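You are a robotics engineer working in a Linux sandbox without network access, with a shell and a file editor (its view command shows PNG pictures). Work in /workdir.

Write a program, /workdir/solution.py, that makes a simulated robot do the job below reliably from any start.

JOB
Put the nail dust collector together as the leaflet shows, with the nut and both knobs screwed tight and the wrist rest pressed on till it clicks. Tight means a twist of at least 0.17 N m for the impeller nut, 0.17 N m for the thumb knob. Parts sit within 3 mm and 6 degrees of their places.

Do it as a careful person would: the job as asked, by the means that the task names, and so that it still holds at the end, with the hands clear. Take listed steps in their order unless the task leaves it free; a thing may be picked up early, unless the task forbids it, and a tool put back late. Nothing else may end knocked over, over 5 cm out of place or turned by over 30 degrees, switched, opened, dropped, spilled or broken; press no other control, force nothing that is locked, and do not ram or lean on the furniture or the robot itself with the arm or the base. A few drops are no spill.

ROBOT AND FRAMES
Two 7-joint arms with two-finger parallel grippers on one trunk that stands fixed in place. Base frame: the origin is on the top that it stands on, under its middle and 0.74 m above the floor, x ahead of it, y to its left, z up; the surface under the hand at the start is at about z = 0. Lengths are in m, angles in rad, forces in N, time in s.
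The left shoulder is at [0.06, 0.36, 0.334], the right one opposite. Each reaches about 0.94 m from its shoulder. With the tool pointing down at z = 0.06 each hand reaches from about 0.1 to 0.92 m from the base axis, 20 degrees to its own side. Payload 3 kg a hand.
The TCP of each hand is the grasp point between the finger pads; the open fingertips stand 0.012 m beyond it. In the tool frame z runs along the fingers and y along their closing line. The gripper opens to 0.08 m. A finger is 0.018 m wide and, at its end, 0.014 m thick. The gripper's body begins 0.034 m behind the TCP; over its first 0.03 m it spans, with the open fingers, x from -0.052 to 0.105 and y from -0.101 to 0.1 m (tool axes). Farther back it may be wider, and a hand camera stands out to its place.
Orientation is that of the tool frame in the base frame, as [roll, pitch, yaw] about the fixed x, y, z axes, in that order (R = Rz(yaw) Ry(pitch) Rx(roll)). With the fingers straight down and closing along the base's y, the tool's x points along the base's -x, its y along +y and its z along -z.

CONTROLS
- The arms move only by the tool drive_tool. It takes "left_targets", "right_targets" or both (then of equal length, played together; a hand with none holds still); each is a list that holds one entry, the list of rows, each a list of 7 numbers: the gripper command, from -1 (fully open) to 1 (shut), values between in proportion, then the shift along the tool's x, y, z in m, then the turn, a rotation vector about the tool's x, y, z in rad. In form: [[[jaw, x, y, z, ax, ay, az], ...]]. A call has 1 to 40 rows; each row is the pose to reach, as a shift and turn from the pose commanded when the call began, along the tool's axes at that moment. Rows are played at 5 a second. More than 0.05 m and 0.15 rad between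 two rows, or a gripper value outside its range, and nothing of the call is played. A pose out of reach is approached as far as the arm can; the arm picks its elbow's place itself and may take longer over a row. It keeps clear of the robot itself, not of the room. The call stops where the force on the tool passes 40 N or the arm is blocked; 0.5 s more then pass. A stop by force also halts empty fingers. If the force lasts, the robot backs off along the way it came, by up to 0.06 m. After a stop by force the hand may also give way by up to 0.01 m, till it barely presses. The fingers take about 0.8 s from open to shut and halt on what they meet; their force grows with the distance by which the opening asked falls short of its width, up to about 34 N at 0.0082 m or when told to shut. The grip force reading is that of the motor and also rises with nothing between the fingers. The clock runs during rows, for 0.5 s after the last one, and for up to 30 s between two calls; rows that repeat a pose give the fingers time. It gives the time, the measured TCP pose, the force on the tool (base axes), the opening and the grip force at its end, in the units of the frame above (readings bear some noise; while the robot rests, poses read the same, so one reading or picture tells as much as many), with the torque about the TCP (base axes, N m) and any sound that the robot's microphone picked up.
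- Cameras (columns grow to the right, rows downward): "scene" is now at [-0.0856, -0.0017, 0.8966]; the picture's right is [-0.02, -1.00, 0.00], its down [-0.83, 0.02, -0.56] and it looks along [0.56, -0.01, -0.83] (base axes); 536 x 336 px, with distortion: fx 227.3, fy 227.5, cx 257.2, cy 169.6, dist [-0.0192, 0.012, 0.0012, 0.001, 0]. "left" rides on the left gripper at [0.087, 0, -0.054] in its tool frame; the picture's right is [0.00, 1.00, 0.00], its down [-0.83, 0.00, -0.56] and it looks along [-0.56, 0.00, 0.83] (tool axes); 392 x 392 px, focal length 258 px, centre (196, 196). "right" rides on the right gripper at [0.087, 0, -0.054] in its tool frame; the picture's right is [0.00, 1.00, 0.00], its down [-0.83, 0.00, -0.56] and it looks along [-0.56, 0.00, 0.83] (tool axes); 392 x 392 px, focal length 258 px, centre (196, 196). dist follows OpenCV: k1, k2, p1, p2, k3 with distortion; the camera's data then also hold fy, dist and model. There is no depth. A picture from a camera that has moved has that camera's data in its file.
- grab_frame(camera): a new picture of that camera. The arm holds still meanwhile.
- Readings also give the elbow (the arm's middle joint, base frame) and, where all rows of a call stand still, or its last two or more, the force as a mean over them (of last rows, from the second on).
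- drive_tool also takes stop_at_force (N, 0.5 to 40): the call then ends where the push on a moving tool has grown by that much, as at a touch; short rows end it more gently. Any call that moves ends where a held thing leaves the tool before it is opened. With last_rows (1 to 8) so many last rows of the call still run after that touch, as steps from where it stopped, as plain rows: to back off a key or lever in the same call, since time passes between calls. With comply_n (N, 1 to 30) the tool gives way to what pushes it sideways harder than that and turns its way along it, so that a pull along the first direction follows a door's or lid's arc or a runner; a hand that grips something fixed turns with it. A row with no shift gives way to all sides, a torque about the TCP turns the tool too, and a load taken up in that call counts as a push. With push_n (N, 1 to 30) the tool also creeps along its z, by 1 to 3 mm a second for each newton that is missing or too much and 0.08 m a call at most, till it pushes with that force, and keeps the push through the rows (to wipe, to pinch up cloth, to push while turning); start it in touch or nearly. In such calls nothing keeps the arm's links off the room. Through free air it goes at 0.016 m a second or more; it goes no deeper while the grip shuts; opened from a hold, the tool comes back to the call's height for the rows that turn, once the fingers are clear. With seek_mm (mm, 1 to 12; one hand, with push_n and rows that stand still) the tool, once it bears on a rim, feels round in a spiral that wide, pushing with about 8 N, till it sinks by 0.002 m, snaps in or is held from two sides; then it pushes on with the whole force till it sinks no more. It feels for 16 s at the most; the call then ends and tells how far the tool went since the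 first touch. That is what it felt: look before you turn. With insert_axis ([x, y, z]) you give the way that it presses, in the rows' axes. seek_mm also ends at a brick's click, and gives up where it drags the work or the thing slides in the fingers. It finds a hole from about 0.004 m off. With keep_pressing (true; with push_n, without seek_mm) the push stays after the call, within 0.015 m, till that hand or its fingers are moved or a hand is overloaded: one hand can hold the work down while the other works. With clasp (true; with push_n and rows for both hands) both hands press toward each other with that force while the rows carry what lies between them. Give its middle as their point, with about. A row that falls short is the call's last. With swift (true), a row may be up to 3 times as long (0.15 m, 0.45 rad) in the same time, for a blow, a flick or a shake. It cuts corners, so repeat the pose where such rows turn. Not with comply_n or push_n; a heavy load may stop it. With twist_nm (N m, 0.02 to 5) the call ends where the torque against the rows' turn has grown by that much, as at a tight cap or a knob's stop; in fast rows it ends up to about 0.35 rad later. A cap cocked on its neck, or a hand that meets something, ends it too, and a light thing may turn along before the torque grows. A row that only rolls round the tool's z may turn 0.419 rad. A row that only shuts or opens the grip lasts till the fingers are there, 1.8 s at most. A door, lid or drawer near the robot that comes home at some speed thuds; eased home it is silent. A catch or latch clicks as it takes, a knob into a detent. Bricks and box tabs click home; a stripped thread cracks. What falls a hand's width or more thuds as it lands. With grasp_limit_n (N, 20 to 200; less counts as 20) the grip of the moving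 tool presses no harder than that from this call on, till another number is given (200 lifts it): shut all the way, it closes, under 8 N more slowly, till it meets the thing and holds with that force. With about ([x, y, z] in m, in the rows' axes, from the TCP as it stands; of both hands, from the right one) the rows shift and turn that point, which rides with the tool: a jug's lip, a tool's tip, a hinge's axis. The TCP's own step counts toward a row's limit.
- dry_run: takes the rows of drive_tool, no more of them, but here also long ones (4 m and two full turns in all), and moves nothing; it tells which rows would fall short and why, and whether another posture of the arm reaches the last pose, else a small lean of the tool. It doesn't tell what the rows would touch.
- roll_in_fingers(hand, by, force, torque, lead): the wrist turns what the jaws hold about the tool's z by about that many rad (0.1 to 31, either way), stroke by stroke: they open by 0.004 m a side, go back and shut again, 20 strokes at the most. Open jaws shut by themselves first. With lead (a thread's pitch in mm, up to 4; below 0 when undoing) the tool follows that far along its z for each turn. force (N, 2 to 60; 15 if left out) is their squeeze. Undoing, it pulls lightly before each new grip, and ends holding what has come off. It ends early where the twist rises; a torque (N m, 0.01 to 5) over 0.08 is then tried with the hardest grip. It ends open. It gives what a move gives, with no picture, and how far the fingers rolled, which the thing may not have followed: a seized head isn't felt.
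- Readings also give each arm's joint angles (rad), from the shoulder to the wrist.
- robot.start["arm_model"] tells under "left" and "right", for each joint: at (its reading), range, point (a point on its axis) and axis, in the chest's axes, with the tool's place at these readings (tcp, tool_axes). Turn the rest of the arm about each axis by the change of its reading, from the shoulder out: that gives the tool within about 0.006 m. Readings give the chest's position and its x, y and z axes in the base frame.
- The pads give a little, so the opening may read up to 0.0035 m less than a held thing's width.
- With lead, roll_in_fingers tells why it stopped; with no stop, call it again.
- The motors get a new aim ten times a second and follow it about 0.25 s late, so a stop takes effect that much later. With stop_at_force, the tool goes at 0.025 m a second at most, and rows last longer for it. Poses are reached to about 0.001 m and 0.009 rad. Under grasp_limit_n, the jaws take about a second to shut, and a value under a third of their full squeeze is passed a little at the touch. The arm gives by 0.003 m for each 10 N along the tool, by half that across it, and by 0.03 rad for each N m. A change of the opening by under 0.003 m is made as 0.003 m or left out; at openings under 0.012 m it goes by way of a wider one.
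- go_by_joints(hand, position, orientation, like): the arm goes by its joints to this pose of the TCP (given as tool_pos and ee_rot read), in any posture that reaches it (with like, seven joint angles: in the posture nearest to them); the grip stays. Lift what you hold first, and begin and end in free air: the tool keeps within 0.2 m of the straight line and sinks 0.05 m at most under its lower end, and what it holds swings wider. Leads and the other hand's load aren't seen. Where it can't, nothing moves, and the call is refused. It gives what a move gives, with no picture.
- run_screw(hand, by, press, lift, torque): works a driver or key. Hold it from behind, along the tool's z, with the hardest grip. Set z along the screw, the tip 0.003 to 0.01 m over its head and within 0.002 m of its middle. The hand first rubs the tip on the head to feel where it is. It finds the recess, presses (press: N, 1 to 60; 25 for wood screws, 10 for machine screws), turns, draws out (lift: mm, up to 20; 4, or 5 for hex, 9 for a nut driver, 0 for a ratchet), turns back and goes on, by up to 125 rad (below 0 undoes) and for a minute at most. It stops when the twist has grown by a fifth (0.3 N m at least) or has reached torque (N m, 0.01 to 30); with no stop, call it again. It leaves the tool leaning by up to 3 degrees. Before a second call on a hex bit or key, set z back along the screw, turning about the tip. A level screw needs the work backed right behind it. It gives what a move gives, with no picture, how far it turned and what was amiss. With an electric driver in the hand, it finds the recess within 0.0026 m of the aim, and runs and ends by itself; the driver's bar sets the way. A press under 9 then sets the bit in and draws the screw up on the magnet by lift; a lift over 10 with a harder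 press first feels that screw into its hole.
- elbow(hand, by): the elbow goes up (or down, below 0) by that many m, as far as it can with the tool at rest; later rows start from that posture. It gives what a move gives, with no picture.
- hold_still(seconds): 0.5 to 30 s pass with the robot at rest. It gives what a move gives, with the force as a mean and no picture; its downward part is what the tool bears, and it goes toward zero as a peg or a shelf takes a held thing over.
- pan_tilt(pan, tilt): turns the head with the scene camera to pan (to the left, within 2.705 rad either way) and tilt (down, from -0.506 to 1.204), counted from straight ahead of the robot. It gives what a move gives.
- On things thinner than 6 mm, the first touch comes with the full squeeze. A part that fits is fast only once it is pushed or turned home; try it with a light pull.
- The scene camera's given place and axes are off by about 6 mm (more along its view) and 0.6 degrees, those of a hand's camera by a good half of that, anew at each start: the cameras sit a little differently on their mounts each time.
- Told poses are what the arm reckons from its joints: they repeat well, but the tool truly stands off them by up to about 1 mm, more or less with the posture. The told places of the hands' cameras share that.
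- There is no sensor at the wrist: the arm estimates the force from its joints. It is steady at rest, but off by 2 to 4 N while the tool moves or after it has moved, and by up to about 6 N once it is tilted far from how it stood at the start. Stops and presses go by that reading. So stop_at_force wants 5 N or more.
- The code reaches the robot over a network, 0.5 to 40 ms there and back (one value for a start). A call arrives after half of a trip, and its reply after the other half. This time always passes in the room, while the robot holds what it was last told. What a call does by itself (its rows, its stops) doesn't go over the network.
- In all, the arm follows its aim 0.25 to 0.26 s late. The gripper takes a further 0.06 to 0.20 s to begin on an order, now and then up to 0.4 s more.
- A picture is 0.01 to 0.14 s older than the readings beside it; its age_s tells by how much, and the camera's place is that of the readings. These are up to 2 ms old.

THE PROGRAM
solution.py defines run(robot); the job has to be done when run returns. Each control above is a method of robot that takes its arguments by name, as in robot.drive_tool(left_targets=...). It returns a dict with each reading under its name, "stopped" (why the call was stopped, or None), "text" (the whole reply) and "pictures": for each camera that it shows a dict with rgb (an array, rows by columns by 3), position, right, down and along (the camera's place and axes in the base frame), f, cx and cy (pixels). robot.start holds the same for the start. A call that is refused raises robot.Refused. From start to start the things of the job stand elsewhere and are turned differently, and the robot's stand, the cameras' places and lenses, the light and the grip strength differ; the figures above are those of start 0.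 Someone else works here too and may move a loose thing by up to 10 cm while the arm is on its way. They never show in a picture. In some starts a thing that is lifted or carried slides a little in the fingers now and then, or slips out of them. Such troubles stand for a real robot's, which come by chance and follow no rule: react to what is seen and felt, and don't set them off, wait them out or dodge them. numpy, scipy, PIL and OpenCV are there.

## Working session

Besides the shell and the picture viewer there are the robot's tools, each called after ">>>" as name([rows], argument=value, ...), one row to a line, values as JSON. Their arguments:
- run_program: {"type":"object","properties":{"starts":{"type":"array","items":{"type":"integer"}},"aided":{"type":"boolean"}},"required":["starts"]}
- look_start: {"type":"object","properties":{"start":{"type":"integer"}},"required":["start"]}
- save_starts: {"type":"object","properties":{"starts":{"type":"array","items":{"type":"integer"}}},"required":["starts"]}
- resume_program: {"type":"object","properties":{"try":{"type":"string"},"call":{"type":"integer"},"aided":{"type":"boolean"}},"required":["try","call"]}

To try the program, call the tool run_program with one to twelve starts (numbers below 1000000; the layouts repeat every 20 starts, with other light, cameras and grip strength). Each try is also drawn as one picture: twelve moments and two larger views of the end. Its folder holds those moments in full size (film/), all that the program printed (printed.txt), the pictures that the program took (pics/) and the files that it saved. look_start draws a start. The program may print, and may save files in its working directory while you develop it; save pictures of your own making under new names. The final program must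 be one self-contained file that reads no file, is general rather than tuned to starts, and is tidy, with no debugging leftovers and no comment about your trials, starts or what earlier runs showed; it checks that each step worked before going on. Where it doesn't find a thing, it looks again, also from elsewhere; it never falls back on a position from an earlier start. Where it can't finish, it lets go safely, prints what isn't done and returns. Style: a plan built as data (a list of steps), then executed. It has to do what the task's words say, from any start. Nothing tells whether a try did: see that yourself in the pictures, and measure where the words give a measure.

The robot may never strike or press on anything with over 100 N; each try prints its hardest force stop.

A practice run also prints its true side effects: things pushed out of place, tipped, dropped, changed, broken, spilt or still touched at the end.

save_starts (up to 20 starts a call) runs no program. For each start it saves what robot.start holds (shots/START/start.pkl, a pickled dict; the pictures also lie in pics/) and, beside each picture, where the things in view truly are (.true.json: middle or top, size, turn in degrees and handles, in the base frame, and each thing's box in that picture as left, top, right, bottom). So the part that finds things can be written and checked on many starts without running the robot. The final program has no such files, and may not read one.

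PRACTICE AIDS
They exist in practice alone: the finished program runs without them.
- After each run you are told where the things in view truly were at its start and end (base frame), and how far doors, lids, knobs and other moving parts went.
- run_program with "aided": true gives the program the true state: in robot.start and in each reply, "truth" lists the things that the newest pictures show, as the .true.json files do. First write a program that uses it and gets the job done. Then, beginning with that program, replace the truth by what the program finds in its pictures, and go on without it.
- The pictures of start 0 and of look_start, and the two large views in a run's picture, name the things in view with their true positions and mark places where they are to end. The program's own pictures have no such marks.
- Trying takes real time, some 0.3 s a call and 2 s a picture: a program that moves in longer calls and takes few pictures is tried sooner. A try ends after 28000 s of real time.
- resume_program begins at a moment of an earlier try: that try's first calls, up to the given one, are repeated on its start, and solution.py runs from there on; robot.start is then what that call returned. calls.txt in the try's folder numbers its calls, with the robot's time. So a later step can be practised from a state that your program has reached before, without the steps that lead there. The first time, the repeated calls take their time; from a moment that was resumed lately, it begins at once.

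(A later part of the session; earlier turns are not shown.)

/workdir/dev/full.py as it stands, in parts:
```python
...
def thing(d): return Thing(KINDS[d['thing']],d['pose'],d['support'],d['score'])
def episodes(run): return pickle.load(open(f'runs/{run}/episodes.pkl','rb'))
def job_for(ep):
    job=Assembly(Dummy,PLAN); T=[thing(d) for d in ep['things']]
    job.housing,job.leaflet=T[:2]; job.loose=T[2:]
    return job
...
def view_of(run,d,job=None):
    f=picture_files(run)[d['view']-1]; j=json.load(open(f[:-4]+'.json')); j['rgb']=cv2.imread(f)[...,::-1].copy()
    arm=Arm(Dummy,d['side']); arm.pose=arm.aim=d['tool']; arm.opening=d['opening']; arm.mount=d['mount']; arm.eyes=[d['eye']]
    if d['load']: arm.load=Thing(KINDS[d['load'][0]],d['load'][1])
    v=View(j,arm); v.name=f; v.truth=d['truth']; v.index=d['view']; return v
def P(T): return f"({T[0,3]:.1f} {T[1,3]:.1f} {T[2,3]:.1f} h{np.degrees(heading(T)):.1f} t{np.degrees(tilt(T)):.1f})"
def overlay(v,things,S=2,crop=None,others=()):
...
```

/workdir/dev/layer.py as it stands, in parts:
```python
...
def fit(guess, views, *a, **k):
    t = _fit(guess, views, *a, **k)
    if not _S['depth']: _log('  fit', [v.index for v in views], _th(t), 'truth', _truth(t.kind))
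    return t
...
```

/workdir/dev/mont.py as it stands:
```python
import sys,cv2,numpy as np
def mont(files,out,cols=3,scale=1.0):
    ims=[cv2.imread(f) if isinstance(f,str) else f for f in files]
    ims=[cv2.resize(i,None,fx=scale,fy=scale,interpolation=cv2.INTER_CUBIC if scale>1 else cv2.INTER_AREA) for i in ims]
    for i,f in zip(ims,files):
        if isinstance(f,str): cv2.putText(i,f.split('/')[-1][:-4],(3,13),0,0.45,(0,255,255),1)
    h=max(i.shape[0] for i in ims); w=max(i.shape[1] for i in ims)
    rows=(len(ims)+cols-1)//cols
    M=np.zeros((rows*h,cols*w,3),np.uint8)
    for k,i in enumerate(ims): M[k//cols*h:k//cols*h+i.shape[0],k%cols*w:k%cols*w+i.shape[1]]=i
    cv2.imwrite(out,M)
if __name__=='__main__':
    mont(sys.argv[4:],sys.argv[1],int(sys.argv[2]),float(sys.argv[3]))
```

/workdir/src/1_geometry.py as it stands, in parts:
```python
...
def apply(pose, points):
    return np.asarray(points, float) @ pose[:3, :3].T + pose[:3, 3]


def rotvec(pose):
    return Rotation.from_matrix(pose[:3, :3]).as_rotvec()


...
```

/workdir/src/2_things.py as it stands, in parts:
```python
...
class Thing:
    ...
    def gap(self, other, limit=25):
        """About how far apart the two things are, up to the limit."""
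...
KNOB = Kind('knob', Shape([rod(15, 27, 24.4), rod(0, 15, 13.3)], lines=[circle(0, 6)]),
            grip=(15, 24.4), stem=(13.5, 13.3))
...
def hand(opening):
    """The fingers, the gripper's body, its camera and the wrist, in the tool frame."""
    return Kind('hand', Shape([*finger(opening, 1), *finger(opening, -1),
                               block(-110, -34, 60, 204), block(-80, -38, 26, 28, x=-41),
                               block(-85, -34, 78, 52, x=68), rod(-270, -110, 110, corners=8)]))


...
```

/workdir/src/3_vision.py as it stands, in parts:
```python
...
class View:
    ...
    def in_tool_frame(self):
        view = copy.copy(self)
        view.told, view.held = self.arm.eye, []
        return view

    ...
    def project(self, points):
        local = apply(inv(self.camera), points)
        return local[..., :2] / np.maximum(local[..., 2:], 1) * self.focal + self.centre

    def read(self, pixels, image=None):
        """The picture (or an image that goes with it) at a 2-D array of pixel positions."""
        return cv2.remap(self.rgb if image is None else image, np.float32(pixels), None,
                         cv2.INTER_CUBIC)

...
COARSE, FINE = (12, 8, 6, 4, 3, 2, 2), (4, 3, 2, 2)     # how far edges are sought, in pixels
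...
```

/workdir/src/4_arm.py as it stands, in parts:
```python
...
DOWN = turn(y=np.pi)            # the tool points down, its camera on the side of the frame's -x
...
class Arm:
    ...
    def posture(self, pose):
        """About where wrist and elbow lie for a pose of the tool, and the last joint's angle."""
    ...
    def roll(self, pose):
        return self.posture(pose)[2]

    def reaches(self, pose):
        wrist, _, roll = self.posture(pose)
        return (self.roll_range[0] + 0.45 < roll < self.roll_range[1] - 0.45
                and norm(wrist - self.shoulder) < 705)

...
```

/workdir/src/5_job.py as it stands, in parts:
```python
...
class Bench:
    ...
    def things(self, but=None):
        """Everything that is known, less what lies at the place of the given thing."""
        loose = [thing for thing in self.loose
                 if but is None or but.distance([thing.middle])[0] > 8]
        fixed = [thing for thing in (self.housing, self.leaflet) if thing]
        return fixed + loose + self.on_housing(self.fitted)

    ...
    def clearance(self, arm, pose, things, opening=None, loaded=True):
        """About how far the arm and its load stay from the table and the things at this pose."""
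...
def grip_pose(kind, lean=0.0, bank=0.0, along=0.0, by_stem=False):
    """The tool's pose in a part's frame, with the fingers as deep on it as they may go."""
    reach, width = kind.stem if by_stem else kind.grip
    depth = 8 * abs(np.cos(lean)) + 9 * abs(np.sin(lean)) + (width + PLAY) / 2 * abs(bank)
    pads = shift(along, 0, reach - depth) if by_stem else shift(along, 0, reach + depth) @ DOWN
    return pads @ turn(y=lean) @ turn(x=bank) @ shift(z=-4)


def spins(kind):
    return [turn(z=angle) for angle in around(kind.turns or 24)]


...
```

```bash
cd /workdir && cat > dev/crops.py <<'EOF'
"""crops.py out run:views:episodeName ... ; crop round a base-frame point"""
exec(open('dev/full.py').read())
def allviews(run):
    o={}
    for e in episodes(run):
        for v in e['views']: o[v['view']]=v
    return o
def crop(v,pt,half=32,S=4,gamma=0.8):
    c=v.project(np.array(pt,float)); raw=cv2.imread(v.name)
    im=cv2.getRectSubPix(raw,(2*half,2*half),(float(c[0]),float(c[1])))
    return (255*(cv2.resize(im,None,fx=S,fy=S,interpolation=cv2.INTER_CUBIC)/255.)**gamma).astype(np.uint8)
def sheet(rows,out): 
    w=max(len(r) for r in rows); cv2.imwrite(out,np.vstack([np.hstack(r+[0*r[0]]*(w-len(r))) for r in rows]))
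EOF
cat > dev/d2.py <<'EOF'
exec(open('dev/crops.py').read())
def row(run,ids,pt):
    V=allviews(run); o=[]
    for i in ids:
        v=view_of(run,V[i]); o.append(crop(v,pt if pt else apply(v.arm.pose,[0,0,8]),36,3))
    return o
sheet([row('015_start3',[62,63,64,65],(556,-193,68))+row('015_start3',[49,50],(564,-162,68)),
 row('015_start3',[45,46,47,48],(464,-277,8))+row('015_start3',[35,36],(446,-301,11)),
 row('015_start3',[66,67,68],None)+row('015_start2',[42,43,44],None),
 row('015_start2',[38,39,40,41],(426,-220,14))+row('015_start3',[32,33],(643,-538,14))],'pics/a.png')
EOF
python3 dev/d2.py
```

```text
(no output)
```

View /workdir/pics/a.png

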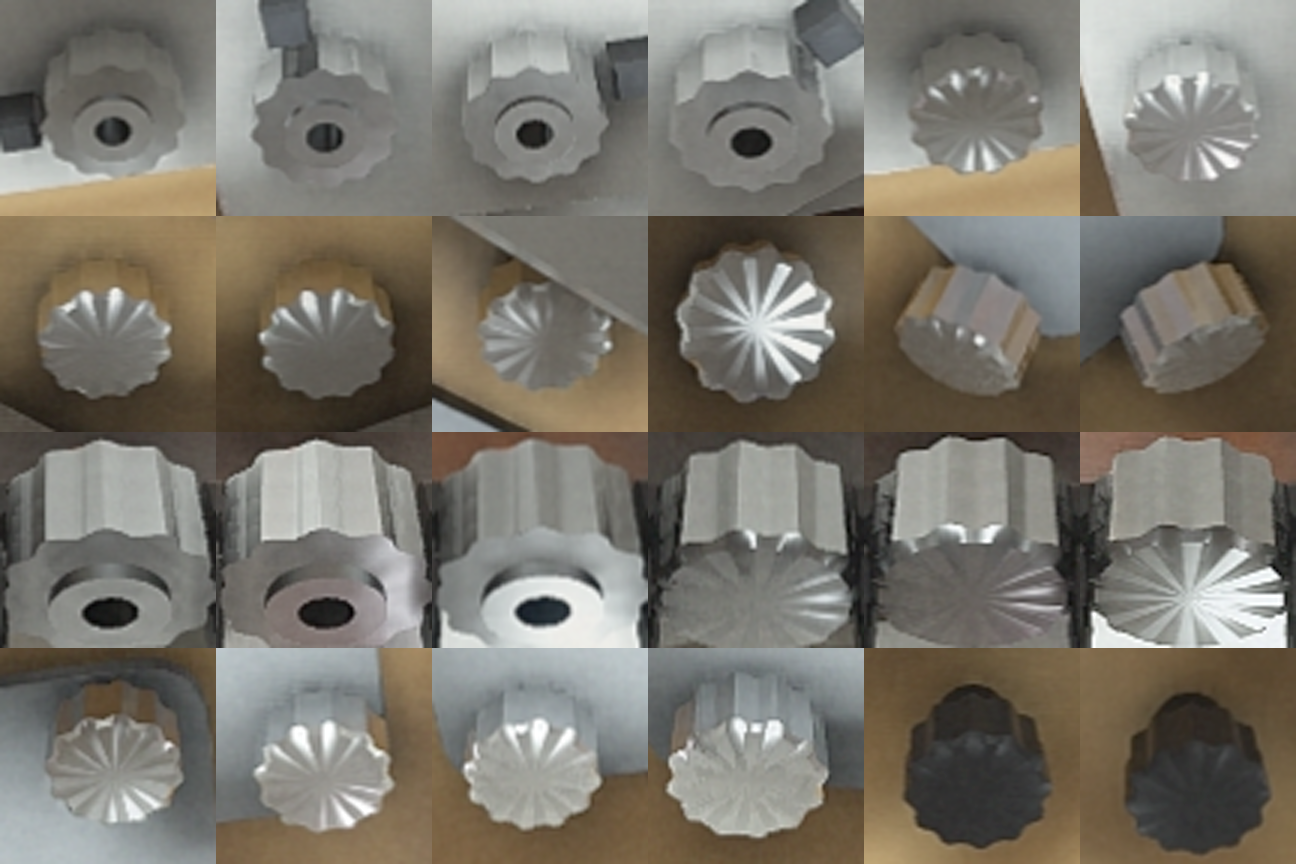

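```bash
cd /workdir && cat > dev/d3.py <<'EOF'
exec(open('dev/crops.py').read())
rows=[]
for run,k in (('015_start2',1),('015_start1',1),('015_start4',4)):
    e=[e for e in episodes(run) if e['name']=='check_load'][k]
    load=thing(e['args'][0]['load']); V=[view_of(run,d).in_tool_frame() for d in e['args'][1]]
    print(run,V[0].arm.mount[:3,3],1000*rotvec(V[0].arm.mount),P(load.pose))
    free=fit(load,V,freedom=(3,2,3,0,0,0),reaches=FINE); print('  free',P(free.pose),free.support)
    rows.append([overlay(v,[load],3,110) for v in V]+[overlay(V[0],[free],3,110)])
sheet(rows,'pics/a.png')
EOF
python3 dev/d3.py
```

```text
015_start2 [ 0.7  -2.76  2.58] [-0.04 -4.62 -1.9 ] (-0.2 0.0 15.5 h0.0 t180.0)
  free (1.7 0.2 15.1 h0.0 t180.0) 0.663877566528377
015_start1 [-1.05 -4.72  1.99] [0.65 5.52 1.04] (0.4 0.0 16.2 h0.0 t179.9)
  free (1.4 -0.0 15.7 h0.0 t179.9) 0.7597716487600243
015_start4 [-0.31 -1.78 -2.64] [-4.54  5.    1.41] (0.3 0.0 26.7 h0.0 t180.0)
  free (0.1 -0.2 26.6 h0.0 t180.0) 0.7432531442743626
```

View /workdir/pics/a.png

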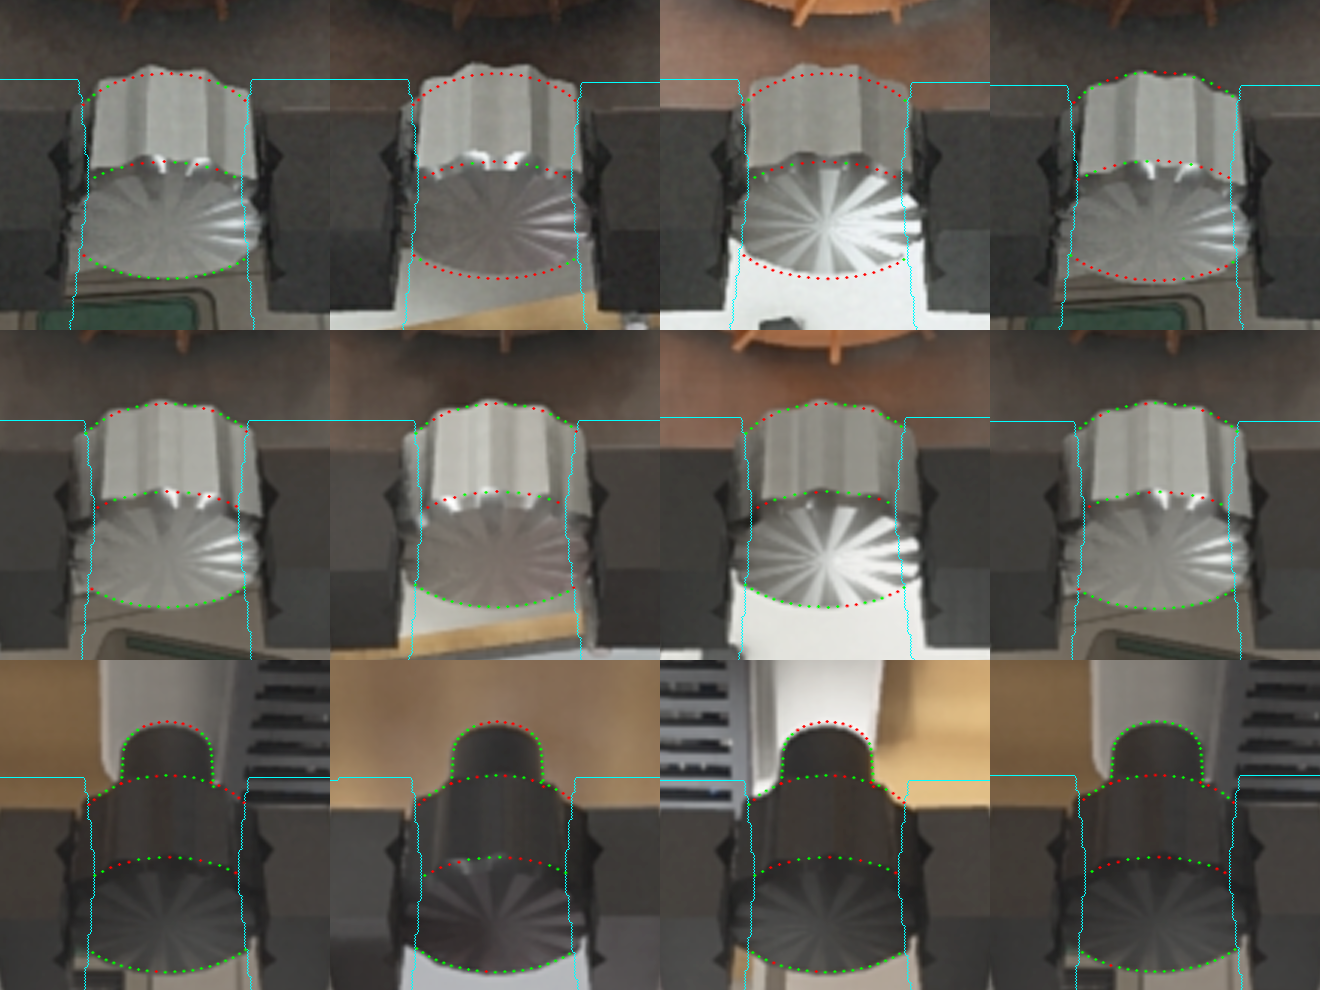

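```bash
cd /workdir && python3 dev/lg.py 015_start1 285 412 full | grep -v "leaflet\|shade\|housing\|elbow" | cut -c1-250 | awk '!/ [rl] n[0-9]+ / || ($1>398)' | sed 's/ m\[[^]]*\]//' | grep -v "^[0-9]* [0-9]* \(survey\|let_go\|check_load\)"; python3 - <<'EOF'
exec(open('/workdir/dev/crops.py').read())
V=allviews('015_start1'); last=None
for i in sorted(V):
    k=[(t['centre'],t['tilt']) for t in V[i]['truth'] or [] if 'knob' in t['name'] and t['centre'][1]<-0.25]
    if k and k!=last: print(i,k); last=k
EOF
```

```text
285 616 best [71, 72, 73] grille(504.3 -87.0 59.2 h90.7 t0.1) sup0.81 sc554.79 | next sup0.33 sc-23 t2 0.2s truth [([0.505, -0.086, 0.075], 91.0, 0)]
285 616 -> look_at_seat grille(0.1 -0.5 59.1 h-0.3 t0.1) sup0.00 sc0.00
285 616 carry_out knob
295 631 -> survey wrist rest[ 654. -389.   14.] 0.85; S[ 627. -217.   18.] 0.80; S[ 527. -345.   18.] 0.62; S[ 258. -124.   18.] 0.48; S[ 295. -132.   18.] 0.44; S[ 308. -174.   18.] 0.42; S[527.  -7.  65.] 0.49; S[ 449. -165.   65.] 0.48; S[ 528. -1
295 631 inspect right nut or knob(627.1 -217.2 3.0 h0.0 t0.0) sup0.00 sc0.80 knob
303 647 best [77, 78, 79] nut(624.5 -215.1 11.2 h92.7 t1.2) sup0.72 sc134.11 | next sup0.38 sc16 t70 0.7s truth [([0.504, -0.087, 0.043], -6.0, 0)]
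303 647 best [77, 78, 79] knob(624.7 -215.2 -0.7 h91.2 t0.6) sup0.72 sc153.53 | next sup0.40 sc24 t34 0.7s truth [([0.624, -0.215, 0.014], 159.0, 0), ([0.525, -0.351, 0.018], -178.0, 90)]
303 647 fit [77, 78, 79] knob(624.5 -215.3 -0.7 h91.2 t0.0) sup0.72 sc149.55 truth [([0.624, -0.215, 0.014], 159.0, 0), ([0.525, -0.351, 0.018], -178.0, 90)]
303 647 -> inspect knob(624.5 -215.3 -0.7 h91.2 t0.0) sup0.72 sc149.55
303 647 pick right knob(624.5 -215.3 -0.7 h91.2 t0.0) sup0.72 sc149.55
305 651 fit [77, 78, 79, 80] knob(624.5 -215.3 -0.6 h91.2 t0.0) sup0.71 sc194.39 truth [([0.624, -0.215, 0.014], 159.0, 0), ([0.525, -0.351, 0.018], -178.0, 90)]
305 651 fit [80] knob(624.5 -215.3 -0.6 h91.2 t0.0) sup0.63 sc44.51 truth [([0.624, -0.215, 0.014], 159.0, 0), ([0.525, -0.351, 0.018], -178.0, 90)]
312 659 -> pick True load (-0.1 0.0 27.4 h0.0 t0.1)
312 659 insert right knob
320 670 fit [81, 82, 83] knob(-0.1 -0.2 27.4 h0.0 t179.9) sup0.66 sc86.25 truth [([0.503, -0.009, 0.124], 23.0, 0), ([0.525, -0.351, 0.018], -178.0, 90)]
320 670 best [81, 82, 83] knob(-1.7 -0.2 27.8 h0.0 t178.7) sup0.78 sc120.77 | next sup0.44 sc32 t167 0.2s truth [([0.503, -0.009, 0.124], 23.0, 0), ([0.525, -0.351, 0.018], -178.0, 90)]
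320 670 -> check_load (-0.1 -0.2 27.4 h0.0 t0.1)
359 866 look_at_seat right knob
367 876 best [84, 85, 86] knob(502.2 -9.2 62.9 h91.6 t0.5) sup0.67 sc113.24 | next sup0.27 sc-30 t5 0.1s truth [([0.502, -0.009, 0.077], 100.0, 0), ([0.525, -0.351, 0.018], -178.0, 90)]
367 876 -> look_at_seat knob(77.1 0.1 62.8 h0.0 t0.5) sup0.00 sc0.00
367 876 carry_out knob
379 895 -> survey wrist rest[ 654. -387.   14.] 0.87; S[ 526. -344.   18.] 0.62; S[238. 101.  18.] 0.46; S[ 295. -131.   18.] 0.46; S[ 295. -178.   18.] 0.44; S[270. 100.  18.] 0.43; S[ 448. -164.   65.] 0.48; S[ 528. -163.   65.] 0.48; S[ 484. -163.
379 895 inspect left nut or knob(270.0 99.5 3.0 h0.0 t0.0) sup0.00 sc0.43 knob
379 895 SETBACK there is no room for a close look
381 903 carry_out knob
391 916 -> survey wrist rest[ 654. -388.   14.] 0.84; S[ 526. -346.   18.] 0.59; S[ 295. -131.   18.] 0.48; S[ 257. -124.   18.] 0.46; S[ 437. -178.   18.] 0.43; S[239. 101.  18.] 0.42; S[ 448. -164.   65.] 0.49; S[ 485. -163.   65.] 0.44; S[526.  -7
391 916 inspect right nut or knob(525.9 -345.7 3.0 h0.0 t0.0) sup0.00 sc0.59 knob
398 930 best [93, 94, 95] nut(526.2 -338.1 15.5 h-90.3 t81.1) sup0.38 sc15.16 | next sup0.35 sc5 t24 0.5s truth [([0.504, -0.086, 0.043], -6.0, 0)]
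398 930 best [93, 94, 95] knob(525.2 -336.8 18.0 h-88.2 t88.5) sup0.64 sc151.48 | next sup0.39 sc19 t47 0.6s truth [([0.502, -0.009, 0.077], 100.0, 0), ([0.525, -0.351, 0.018], -178.0, 90)]
398 930 -> inspect knob(525.2 -336.8 18.0 h-88.2 t88.5) sup0.64 sc151.48
398 930 pick right knob(525.2 -336.8 18.0 h-88.2 t88.5) sup0.64 sc151.48
399 934 r n7  (526.6 -340.1 62.0 h91.8 t1.4) f[1.5 -0.3 -0.3] w80.0 e39
400 934 fit [93, 94, 95, 96] knob(525.1 -336.8 18.0 h-87.7 t88.2) sup0.66 sc201.74 truth [([0.502, -0.009, 0.077], 100.0, 0), ([0.525, -0.351, 0.018], -178.0, 90)]
400 934 fit [96] knob(525.1 -336.8 18.0 h-87.7 t88.2) sup0.66 sc50.26 truth [([0.502, -0.009, 0.077], 100.0, 0), ([0.525, -0.351, 0.018], -178.0, 90)]
401 935 r n2  (526.6 -340.2 61.9 h91.8 t1.4) f[1.7 -0.1 -0.3] w25.2 e39
402 937 r n5 F (526.3 -340.7 41.5 h92.3 t1.8) f[0.1 -0.2 0.3] w25.2 e41
403 938 r n3 F (525.7 -340.5 30.9 h92.3 t1.8) f[1.2 -1.0 -0.3] w25.2 e41
404 939 r n2 F (525.7 -341.4 25.5 h92.3 t1.8) f[0.3 -0.4 0.6] w25.2 e41
405 940 r n2 F (525.6 -341.4 21.5 h92.4 t1.9) f[0.6 0.2 -0.7] w25.2 e41
406 941 r n2  (525.6 -341.4 21.6 h92.4 t1.9) f[0.6 0.1 -0.3] w12.2 e41
407 942 r n2  (525.2 -341.2 52.1 h92.3 t1.9) f[0.3 -0.1 -0.9] w12.2 e39
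407 942 -> pick False load (-4.7 0.0 3.5 h0.0 t90.1)
407 942 stand_up right
407 942 hand_over right
408 943 r n4  (524.7 -340.5 159.3 h92.3 t1.9) f[0.5 -1.1 -0.9] w12.2 e9
409 948 r n20  (548.7 -93.5 211.7 h-140.9 t32.5) f[-0.5 -0.6 0.8] w12.2 e25
410 950 r n9  (558.4 4.7 232.2 h-90.4 t45.3) f[0.1 -0.3 0.1] w12.2 e45
411 950 fit [97] knob(-4.7 -0.4 3.5 h0.0 t89.9) sup0.53 sc14.50 truth [([0.502, -0.009, 0.077], 100.0, 0), ([0.56, 0.015, 0.23], -2.0, 91)]
411 950 best [97] knob(-5.1 -0.6 3.4 h0.0 t90.1) sup0.62 sc19.67 | next sup0.55 sc16 t85 0.1s truth [([0.502, -0.009, 0.077], 100.0, 0), ([0.56, 0.015, 0.23], -2.0, 91)]
411 950 -> check_load (-4.7 -0.4 3.5 h0.0 t90.1)
411 950 SETBACK there is no room to take the knob over
412 951 l n2  (470.4 469.9 329.9 h-0.0 t0.2) f[0.8 0.3 -0.3] w80.0 e68
412 951 put_down right
1 [([0.519, -0.291, 0.02], 0)]
32 [([0.525, -0.342, 0.02], 49)]
33 [([0.525, -0.351, 0.018], 90)]
106 [([0.527, -0.351, 0.018], 90)]
114 [([0.528, -0.35, 0.018], 90)]
```

```bash
cd /workdir && grep -h "shade" runs/015_start*/log.txt | awk '{print $(NF-4),$(NF-5),$NF}' | head -0; grep -h -B1 "shade \(nut\|knob\) \[" runs/015_start*/log.txt | grep -v "^--" | sed 's/.*best \[[^]]*\] //; s/| next.*//; s/mid\[[^]]*\]//; s/^\[.*shade/ shade/' | paste - - | awk '{print}' | cut -c1-140 | head -50
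cat > dev/d1.py <<'EOF'
exec(open('dev/full.py').read())
ep=[e for e in episodes('015_start1') if e['name']=='hand_over'][0]
job=job_for(ep); giver=job.arms['right']; taker=job.arms['left']; giver.load=thing(ep['args'][0]['load']); giver.opening=12.2
giver.pose=ep['views'][0]['tool']; print(P(giver.pose@DOWN))
kind=KNOB; part=giver.pose@giver.load.pose; grip=grip_pose(kind); G=Thing(hand(12),giver.pose)
for spin in spins(kind):
    pose=part@spin@grip
    print(np.round(pose[:3,0],2),taker.reaches(pose),round(taker.roll(pose),2),round(norm(taker.posture(pose)[0]-taker.shoulder)),round(job.clearance(taker,pose,job.things(),42,False),1),round(Thing(hand(42),pose).gap(G),1))
EOF
python3 dev/d1.py
```

```text
knob(521.1 -298.8 9.1 h92.7 t19.3)  sup0.08 sc-107.19 	 shade nut [ 520. -300.   16.] 0.64
knob(497.8 -79.5 50.2 h-0.1 t33.3)  sup0.33 sc-6.58 	 shade knob [505. -80.  62.] 0.21
knob(469.1 -318.1 -6.5 h0.0 t3.5)  sup0.56 sc88.18 	 shade nut [ 468. -319.   13.] 0.71
knob(624.7 -215.2 -0.7 h91.2 t0.6)  sup0.72 sc153.53 	 shade knob [ 625. -215.   13.] 0.22
knob(525.2 -336.8 18.0 h-88.2 t88.5)  sup0.64 sc151.48 	 shade knob [ 526. -350.   18.] 0.22
knob(525.1 -336.8 18.1 h-88.0 t88.2)  sup0.68 sc171.80 	 shade knob [ 526. -350.   18.] 0.21
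knob(527.0 -336.8 18.2 h-88.1 t88.3)  sup0.67 sc166.60 	 shade knob [ 527. -350.   19.] 0.22
knob(526.2 -60.9 75.9 h-14.7 t156.1)  sup0.38 sc21.08 	 shade nut [527. -60.  63.] 0.19
knob(421.2 -368.1 5.0 h-0.1 t0.2)  sup0.70 sc143.33 	 shade knob [ 421. -368.   19.] 0.21
knob(426.2 -219.6 34.3 h-158.2 t177.0)  sup0.42 sc47.63 	 shade nut [ 426. -219.   12.] 0.84
knob(537.2 -58.0 51.2 h-0.2 t17.2)  sup0.38 sc15.73 	 shade knob [534. -60.  64.] 0.21
knob(502.6 -90.8 61.7 h8.8 t82.7)  sup0.37 sc13.03 	 shade nut [516. -95.  57.] 0.27
knob(596.8 363.6 6.4 h-89.6 t34.3)  sup0.32 sc-10.17 	 shade nut [600. 358.   8.] 0.91
knob(421.4 -368.1 5.0 h0.0 t0.3)  sup0.70 sc143.22 	 shade knob [ 421. -368.   18.] 0.21
knob(495.0 -124.5 48.6 h92.5 t37.5)  sup0.30 sc-13.64 	 shade nut [ 493. -113.   51.] 0.86
knob(513.6 -53.0 54.7 h-179.2 t37.1)  sup0.41 sc26.37 	 shade knob [505. -54.  65.] 0.36
knob(596.6 -394.2 5.2 h-0.0 t0.6)  sup0.70 sc143.57 	 shade knob [ 596. -394.   19.] 0.24
knob(534.9 -63.1 47.8 h178.7 t25.4)  sup0.42 sc32.71 	 shade knob [529. -62.  60.] 0.20
knob(597.2 363.8 6.3 h-88.5 t35.0)  sup0.33 sc-3.48 	 shade nut [601. 358.   8.] 0.88
knob(673.1 355.2 5.4 h174.7 t72.0)  sup0.21 sc-63.57 	 shade nut [660. 362.   3.] 1.47
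knob(536.9 -50.1 64.8 h-132.6 t93.9)  sup0.39 sc24.03 	 shade knob [528. -60.  64.] 0.19
knob(518.3 -77.9 59.9 h-99.4 t88.2)  sup0.40 sc23.43 	 shade knob [516. -91.  60.] 0.27
knob(601.9 368.8 15.4 h-95.3 t93.8)  sup0.36 sc9.00 	 shade nut [601. 358.   7.] 0.91
knob(537.8 -49.2 66.0 h-128.3 t101.1)  sup0.36 sc10.49 	 shade nut [533. -60.  62.] 0.21
knob(598.0 369.6 9.9 h-89.8 t91.7)  sup0.33 sc-4.49 	 shade nut [601. 358.   8.] 0.87
knob(596.7 -394.2 5.1 h-0.0 t0.3)  sup0.67 sc131.26 	 shade knob [ 597. -394.   19.] 0.24
knob(421.3 -368.2 5.2 h-0.1 t0.4)  sup0.70 sc144.55 	 shade knob [ 421. -368.   19.] 0.21
knob(517.9 -78.2 60.6 h-98.2 t87.9)  sup0.39 sc20.28 	 shade knob [516. -92.  61.] 0.27
knob(589.6 -104.1 46.4 h175.3 t36.5)  sup0.32 sc-5.50 	 shade nut [ 582. -101.   54.] 1.16
knob(520.6 -117.1 73.8 h134.3 t150.6)  sup0.33 sc-7.35 	 shade nut [ 515. -113.   61.] 0.63
knob(643.2 -536.6 -0.3 h-0.0 t0.4)  sup0.69 sc141.09 	 shade knob [ 643. -537.   13.] 0.23
knob(443.6 -300.5 24.6 h29.9 t161.7)  sup0.43 sc51.12 	 shade nut [ 446. -300.   10.] 0.64
knob(643.2 -536.5 -0.4 h89.4 t0.9)  sup0.67 sc131.24 	 shade knob [ 643. -537.   13.] 0.24
knob(465.2 -271.8 29.3 h-108.0 t167.3)  sup0.39 sc25.79 	 shade nut [ 465. -276.    7.] 0.76
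knob(562.7 -161.5 88.7 h-45.8 t175.0)  sup0.38 sc18.82 	 shade nut [ 563. -161.   67.] 0.71
knob(643.3 -536.5 -0.2 h-0.0 t0.6)  sup0.72 sc149.39 	 shade knob [ 643. -537.   13.] 0.23
knob(622.6 216.0 -1.2 h-1.2 t25.3)  sup0.31 sc-10.85 	 shade nut [621. 219.   4.] 0.86
knob(556.3 -191.7 46.4 h0.0 t0.8)  sup0.64 sc104.81 	 shade nut [ 556. -192.   66.] 0.67
knob(643.4 -536.5 -0.4 h89.8 t0.5)  sup0.72 sc151.17 	 shade knob [ 643. -537.   13.] 0.23
knob(616.6 232.8 7.2 h-95.0 t78.6)  sup0.36 sc6.07 	 shade nut [622. 221.   3.] 0.84
knob(556.4 -191.7 46.2 h0.0 t1.1)  sup0.63 sc99.46 	 shade nut [ 556. -192.   66.] 0.65
knob(643.4 -536.5 -0.4 h-0.0 t0.8)  sup0.69 sc138.59 	 shade knob [ 643. -536.   13.] 0.24
knob(620.8 214.4 -0.1 h-2.3 t26.8)  sup0.28 sc-21.12 	 shade nut [622. 220.   2.] 0.83
knob(472.7 -113.1 66.5 h-172.1 t99.9)  sup0.33 sc-4.79 	 shade nut [ 460. -116.   57.] 0.54
knob(571.5 -54.7 7.9 h-97.1 t72.6)  sup0.40 sc16.77 	 shade knob [570. -68.  12.] 0.40
knob(676.6 238.6 0.8 h-93.2 t65.7)  sup0.25 sc-41.69 	 shade nut [679. 227.   3.] 1.38
knob(559.6 -268.7 28.1 h179.0 t178.5)  sup0.77 sc247.96 	 shade knob [ 560. -268.   15.] 0.21
knob(461.5 -171.0 52.9 h0.5 t30.4)  sup0.35 sc2.53 	 shade nut [ 465. -173.   60.] 0.20
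knob(474.4 -149.3 52.5 h177.0 t31.1)  sup0.34 sc0.74 	 shade nut [ 467. -148.   58.] 0.17
knob(504.2 -168.2 56.2 h174.9 t40.7)  sup0.32 sc-8.34 	 shade knob [ 497. -164.   66.] 0.21
(558.4 4.7 232.2 h-90.4 t45.3)
[ 0.71 -0.   -0.7 ] False -3.22 464 25 -16.4
[ 0.5   0.   -0.86] True -2.96 464 25 -18.2
[ 0.26  0.   -0.96] True -2.7 464 25 -12.7
[ 0.01  0.01 -1.  ] True -2.44 464 25 -21.8
[-0.25  0.01 -0.97] True -2.18 464 25 -26.3
[-0.5   0.01 -0.87] True -1.91 464 25 -25.3
[-0.7   0.01 -0.71] True -1.65 464 25 -25.3
[-0.86  0.01 -0.5 ] True -1.39 464 25 -25.3
[-0.96  0.01 -0.26] True -1.13 464 25 -26.3
[-1.    0.01 -0.01] True -0.87 464 25 -21.8
[-0.97  0.    0.25] True -0.61 464 25 -20.0
[-0.87  0.    0.5 ] True -0.34 464 25 -17.5
[-0.71  0.    0.7 ] True -0.08 464 25 -0.5
[-0.5  -0.    0.86] True 0.18 464 25 -16.7
[-0.26 -0.    0.96] True 0.44 464 25 -21.6
[-0.01 -0.01  1.  ] True 0.7 464 25 -21.8
[ 0.25 -0.01  0.97] True 0.97 464 25 -26.3
[ 0.5  -0.01  0.87] True 1.23 464 25 -25.3
[ 0.7  -0.01  0.71] True 1.49 464 25 -25.3
[ 0.86 -0.01  0.5 ] False 1.75 464 25 -25.3
[ 0.96 -0.01  0.26] False 2.01 464 25 -26.3
[ 1.   -0.01  0.01] False 2.27 464 25 -21.8
[ 0.97 -0.   -0.25] False -3.75 464 25 -12.7
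[ 0.87 -0.   -0.5 ] False -3.49 464 25 -18.2
```

```bash
cd /workdir && cat > dev/x6.py <<'EOF'
import numpy as np
from scipy.spatial.transform import Rotation
def run(robot):
    def go(a, jaw=1, n=4, **k):
        r = robot.drive_tool(right_targets=[[[jaw,0,0,0,0,0,a]]*n], **k)
        h = [l for l in r['text'].split('\n') if 'heard' in l or 'stopped' in l]
        return -r['right_ee_rot'][2], r['right_moment'][2], r['right_gripper_width']*1000, h
    a0, m0, w, h = go(0, jaw=0.06); print('open', m0)
    a0, m0, w, h = go(0, n=8); print('shut', m0, w)
    def series(name, steps):
        out = []
        for s in steps:
            a, m, w, h = go(s)
            out.append(f"{(a - a0 + np.pi) % (2 * np.pi) - np.pi:.3f}:{m:.2f}" + (str(h) if h else ''))
        print(name, ' '.join(out), 'w', w)
    series('loosen', [-0.01]*8 + [-0.04]*12)
    series('tighten', [0.04]*12 + [0.02]*14 + [0.05]*16)
    series('loosen', [-0.02]*10)
EOF
cp dev/x6.py solution.py; sed -n 303,305p runs/015_start4/calls.txt
```

```text
303 726.8 s drive_tool
304 782.2 s roll_in_fingers
305 783.1 s drive_tool
```

>>> resume_program(try="015_start4", call=304)

```text
start 4: the program ran to its end; ended at 880 s after 74 calls; force stops 0; side effects: fan knob1 is still touched; picture: runs/016_start4/film.png
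truly, at the start (base frame, m): collector housing middle [0.509, -0.025, 0.038], turned 87.0 degrees; fan impeller middle [0.384, -0.314, 0.016], turned 118.0 degrees; pleated filter middle [0.395, 0.378, 0.021], turned -107.0 degrees; top grille middle [0.577, 0.345, 0.021], turned 94.0 degrees; impeller nut middle [0.535, -0.363, 0.014], turned 61.0 degrees; thumb knob middle [0.485, -0.386, 0.014], turned 17.0 degrees; thumb knob middle [0.532, -0.186, 0.02], turned 144.0 degrees; wrist rest middle [0.597, -0.257, 0.017], turned -109.0 degrees; impeller board middle [0.496, -0.268, 0.003], turned 79.0 degrees; filter board middle [0.504, 0.339, 0.003], turned 94.0 degrees
truly, at the end (base frame, m): collector housing middle [0.508, -0.026, 0.038], turned 88.0 degrees; pleated filter middle [0.487, -0.026, 0.069], turned -92.0 degrees; top grille middle [0.486, -0.025, 0.075], turned 88.0 degrees; thumb knob middle [0.485, -0.386, 0.014], turned 17.0 degrees; thumb knob middle [0.489, 0.051, 0.077], turned 94.0 degrees; wrist rest middle [0.597, -0.257, 0.017], turned -109.0 degrees; dust collector leaflet middle [0.202, -0.039, 0.133], turned 89.0 degrees; filter board middle [0.504, 0.339, 0.003], turned 94.0 degrees; impeller board middle [0.496, -0.268, 0.003], turned 79.0 degrees
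open 0.13
shut 0.25 23.3
loosen -0.008:-0.01 -0.019:0.10 -0.028:0.23 -0.038:0.20 -0.048:0.25 -0.057:0.09 -0.066:0.00 -0.076:0.10 -0.117:0.08 -0.158:0.07 -0.199:0.04 -0.237:0.15 -0.281:0.14 -0.323:-0.01 -0.357:-0.08 -0.403:-0.06 -0.443:-0.01 -0.478:0.02 -0.518:0.01 -0.557:0.10 w 23.3
tighten -0.521:0.11 -0.485:0.11 -0.439:0.17 -0.401:0.17 -0.363:0.15 -0.324:0.11 -0.286:0.09 -0.241:0.22 -0.202:0.14 -0.163:0.23 -0.120:0.11 -0.087:0.17 -0.066:0.22 -0.045:0.21 -0.024:0.10 -0.005:0.35 0.016:0.18 0.036:0.18 0.053:0.32 0.077:0.16 0.092:0.14 0.114:0.34 0.130:0.41 0.152:0.26 0.173:0.26 0.194:0.37 0.243:0.58 0.290:0.46 0.339:0.60 0.389:0.32 0.440:0.28 0.496:0.41 0.543:0.30 0.596:0.25 0.646:0.46 0.698:0.30 0.747:0.06 0.796:0.20 0.842:0.15 0.892:0.26 0.939:0.40 0.990:0.44 w 23.5
loosen 0.980:0.13 0.962:0.27 0.941:0.18 0.922:0.29 0.899:0.27 0.882:0.31 0.862:0.20 0.844:0.17 0.826:0.02 0.803:0.25 w 23.3
```

```bash
cd /workdir && cat > dev/x6.py <<'EOF'
import numpy as np
def run(robot):
    def go(a, jaw=1, n=2, **k):
        r = robot.drive_tool(right_targets=[[[jaw,0,0,0,0,0,a]]*n], **k)
        h = [l for l in r['text'].split('\n') if 'heard' in l or 'stopped' in l]
        if h: print(h)
        return -r['right_ee_rot'][2], r['right_moment'][2], r['right_gripper_width']*1000
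    def yaw():
        T = robot.grab_frame(camera='right')['truth']
        k = [t for t in T if t['name'] == 'thumb knob' and t['centre'][2] > 0.05]
        return k[0] if k else {}
    print(yaw())
    a0 = go(0, jaw=0.06)[0]
    def series(name, step, groups, jaw=1, n=12):
        out = []
        for g in range(groups):
            R = np.array([go(step, jaw) for _ in range(n)])
            out.append(f"{(R[-1,0] - a0 + np.pi) % (2 * np.pi) - np.pi:.2f}:{R[:,1].mean():.2f}±{R[:,1].std():.2f}" + (f" y{yaw().get('yaw')}" if jaw == 1 else ''))
        print(name, ' | '.join(out), 'w', R[-1, 2])
    series('free+', 0.005, 2, 0.06); series('free-', -0.005, 2, 0.06)
    go(0, n=8)
    series('tighten', 0.005, 9)
    series('loosen', -0.005, 6)
EOF
cp dev/x6.py solution.py
```

```text
(no output)
```

>>> resume_program(try="015_start4", call=304, aided=true)

```text
start 4: the program ran to its end; ended at 994 s after 246 calls; force stops 0; side effects: fan knob1 is still touched; picture: runs/017_start4/film.png
truly, at the start (base frame, m): collector housing middle [0.509, -0.025, 0.038], turned 87.0 degrees; fan impeller middle [0.384, -0.314, 0.016], turned 118.0 degrees; pleated filter middle [0.395, 0.378, 0.021], turned -107.0 degrees; top grille middle [0.577, 0.345, 0.021], turned 94.0 degrees; impeller nut middle [0.535, -0.363, 0.014], turned 61.0 degrees; thumb knob middle [0.485, -0.386, 0.014], turned 17.0 degrees; thumb knob middle [0.532, -0.186, 0.02], turned 144.0 degrees; wrist rest middle [0.597, -0.257, 0.017], turned -109.0 degrees; impeller board middle [0.496, -0.268, 0.003], turned 79.0 degrees; filter board middle [0.504, 0.339, 0.003], turned 94.0 degrees
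truly, at the end (base frame, m): collector housing middle [0.508, -0.026, 0.038], turned 88.0 degrees; pleated filter middle [0.487, -0.026, 0.069], turned -92.0 degrees; top grille middle [0.486, -0.025, 0.075], turned 88.0 degrees; thumb knob middle [0.485, -0.386, 0.014], turned 17.0 degrees; thumb knob middle [0.489, 0.052, 0.077], turned 99.0 degrees; wrist rest middle [0.597, -0.257, 0.017], turned -109.0 degrees; dust collector leaflet middle [0.202, -0.039, 0.133], turned 89.0 degrees; filter board middle [0.504, 0.339, 0.003], turned 94.0 degrees; impeller board middle [0.496, -0.268, 0.003], turned 79.0 degrees
{'name': 'thumb knob', 'centre': [0.489, 0.051, 0.077], 'size': [0.025, 0.025, 0.027], 'yaw': 111.0, 'tilt': 0, 'foot_top_z': [0.064, 0.091]}
free+ 0.06:0.13±0.03 | 0.12:0.17±0.02 w 37.6
free- 0.06:0.07±0.05 | 0.00:0.06±0.02 w 37.6
tighten 0.05:0.16±0.11 y109.0 | 0.11:0.28±0.11 y107.0 | 0.17:0.24±0.06 y104.0 | 0.23:0.21±0.09 y102.0 | 0.29:0.31±0.11 y99.0 | 0.35:0.27±0.11 y97.0 | 0.42:0.24±0.15 y96.0 | 0.48:0.23±0.13 y94.0 | 0.54:0.28±0.11 y94.0 w 23.8
loosen 0.49:-0.03±0.08 y94.0 | 0.42:0.03±0.10 y95.0 | 0.36:-0.00±0.09 y96.0 | 0.31:0.03±0.06 y96.0 | 0.25:-0.04±0.12 y97.0 | 0.19:-0.03±0.13 y99.0 w 23.3
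```

```bash
cd /workdir && cat > dev/x6.py <<'EOF'
import numpy as np
def run(robot):
    def yaw():
        T = robot.grab_frame(camera='right')['truth']
        k = [t for t in T if t['name'] == 'thumb knob' and t['centre'][2] > 0.05]
        return k[0]['yaw'] if k else None
    def roll(**k):
        r = robot.roll_in_fingers(hand='right', **k)
        h = [l[:70] for l in r['text'].split('\n') if not l.startswith(('t:', 'left', 'right', 'chest', 'head'))]
        print(k, yaw(), round(r['t']), h)
    print(yaw())
    roll(by=-1.5, force=60)
    for q in (0.1, 0.15, 0.2, 0.25, 0.3, 0.35, 0.4, 0.5, 0.6, 0.8, 1.2):
        roll(by=2.0, force=15, torque=q)
EOF
cp dev/x6.py solution.py
```

```text
(no output)
```

>>> resume_program(try="015_start4", call=304, aided=true)

```text
start 4: the program ran to its end; ended at 986 s after 25 calls; force stops 0; side effects: none; picture: runs/018_start4/film.png
truly, at the start (base frame, m): collector housing middle [0.509, -0.025, 0.038], turned 87.0 degrees; fan impeller middle [0.384, -0.314, 0.016], turned 118.0 degrees; pleated filter middle [0.395, 0.378, 0.021], turned -107.0 degrees; top grille middle [0.577, 0.345, 0.021], turned 94.0 degrees; impeller nut middle [0.535, -0.363, 0.014], turned 61.0 degrees; thumb knob middle [0.485, -0.386, 0.014], turned 17.0 degrees; thumb knob middle [0.532, -0.186, 0.02], turned 144.0 degrees; wrist rest middle [0.597, -0.257, 0.017], turned -109.0 degrees; impeller board middle [0.496, -0.268, 0.003], turned 79.0 degrees; filter board middle [0.504, 0.339, 0.003], turned 94.0 degrees
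truly, at the end (base frame, m): collector housing middle [0.508, -0.027, 0.038], turned 88.0 degrees; pleated filter middle [0.486, -0.027, 0.069], turned -92.0 degrees; top grille middle [0.486, -0.026, 0.075], turned 88.0 degrees; thumb knob middle [0.488, 0.051, 0.077], turned 97.0 degrees; wrist rest middle [0.597, -0.257, 0.017], turned -109.0 degrees; dust collector leaflet middle [0.202, -0.039, 0.133], turned 89.0 degrees; filter board middle [0.504, 0.339, 0.003], turned 94.0 degrees; impeller board middle [0.496, -0.268, 0.003], turned 79.0 degrees
111.0
{'by': -1.5, 'force': 60} -163.0 789 ['fingers rolled: -1.501', 'strokes: 2']
{'by': 2.0, 'force': 15, 'torque': 0.1} 125.0 804 ['fingers rolled: 1.1', 'strokes: 3', 'stopped: the twist at the wrist rose to the torque asked for']
{'by': 2.0, 'force': 15, 'torque': 0.15} 121.0 816 ['fingers rolled: 0.035', 'strokes: 2', 'stopped: the twist at the wrist rose to the torque asked for']
{'by': 2.0, 'force': 15, 'torque': 0.2} 113.0 828 ['fingers rolled: 0.017', 'strokes: 2', 'stopped: the twist at the wrist rose to the torque asked for']
{'by': 2.0, 'force': 15, 'torque': 0.25} 105.0 840 ['fingers rolled: 0.175', 'strokes: 2', 'stopped: the twist at the wrist rose to the torque asked for']
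{'by': 2.0, 'force': 15, 'torque': 0.3} 101.0 858 ['fingers rolled: 2.007', 'strokes: 3']
{'by': 2.0, 'force': 15, 'torque': 0.35} 101.0 877 ['fingers rolled: 0.035', 'strokes: 2', 'stopped: the twist at the wrist rose to the torque asked for']
{'by': 2.0, 'force': 15, 'torque': 0.4} 100.0 894 ['fingers rolled: 2.007', 'strokes: 2']
{'by': 2.0, 'force': 15, 'torque': 0.5} 99.0 918 ['fingers rolled: 2.007', 'strokes: 3']
{'by': 2.0, 'force': 15, 'torque': 0.6} 98.0 941 ['fingers rolled: 2.007', 'strokes: 3']
{'by': 2.0, 'force': 15, 'torque': 0.8} 98.0 964 ['fingers rolled: 2.007', 'strokes: 3']
{'by': 2.0, 'force': 15, 'torque': 1.2} 97.0 986 ['fingers rolled: 2.007', 'strokes: 3']
```

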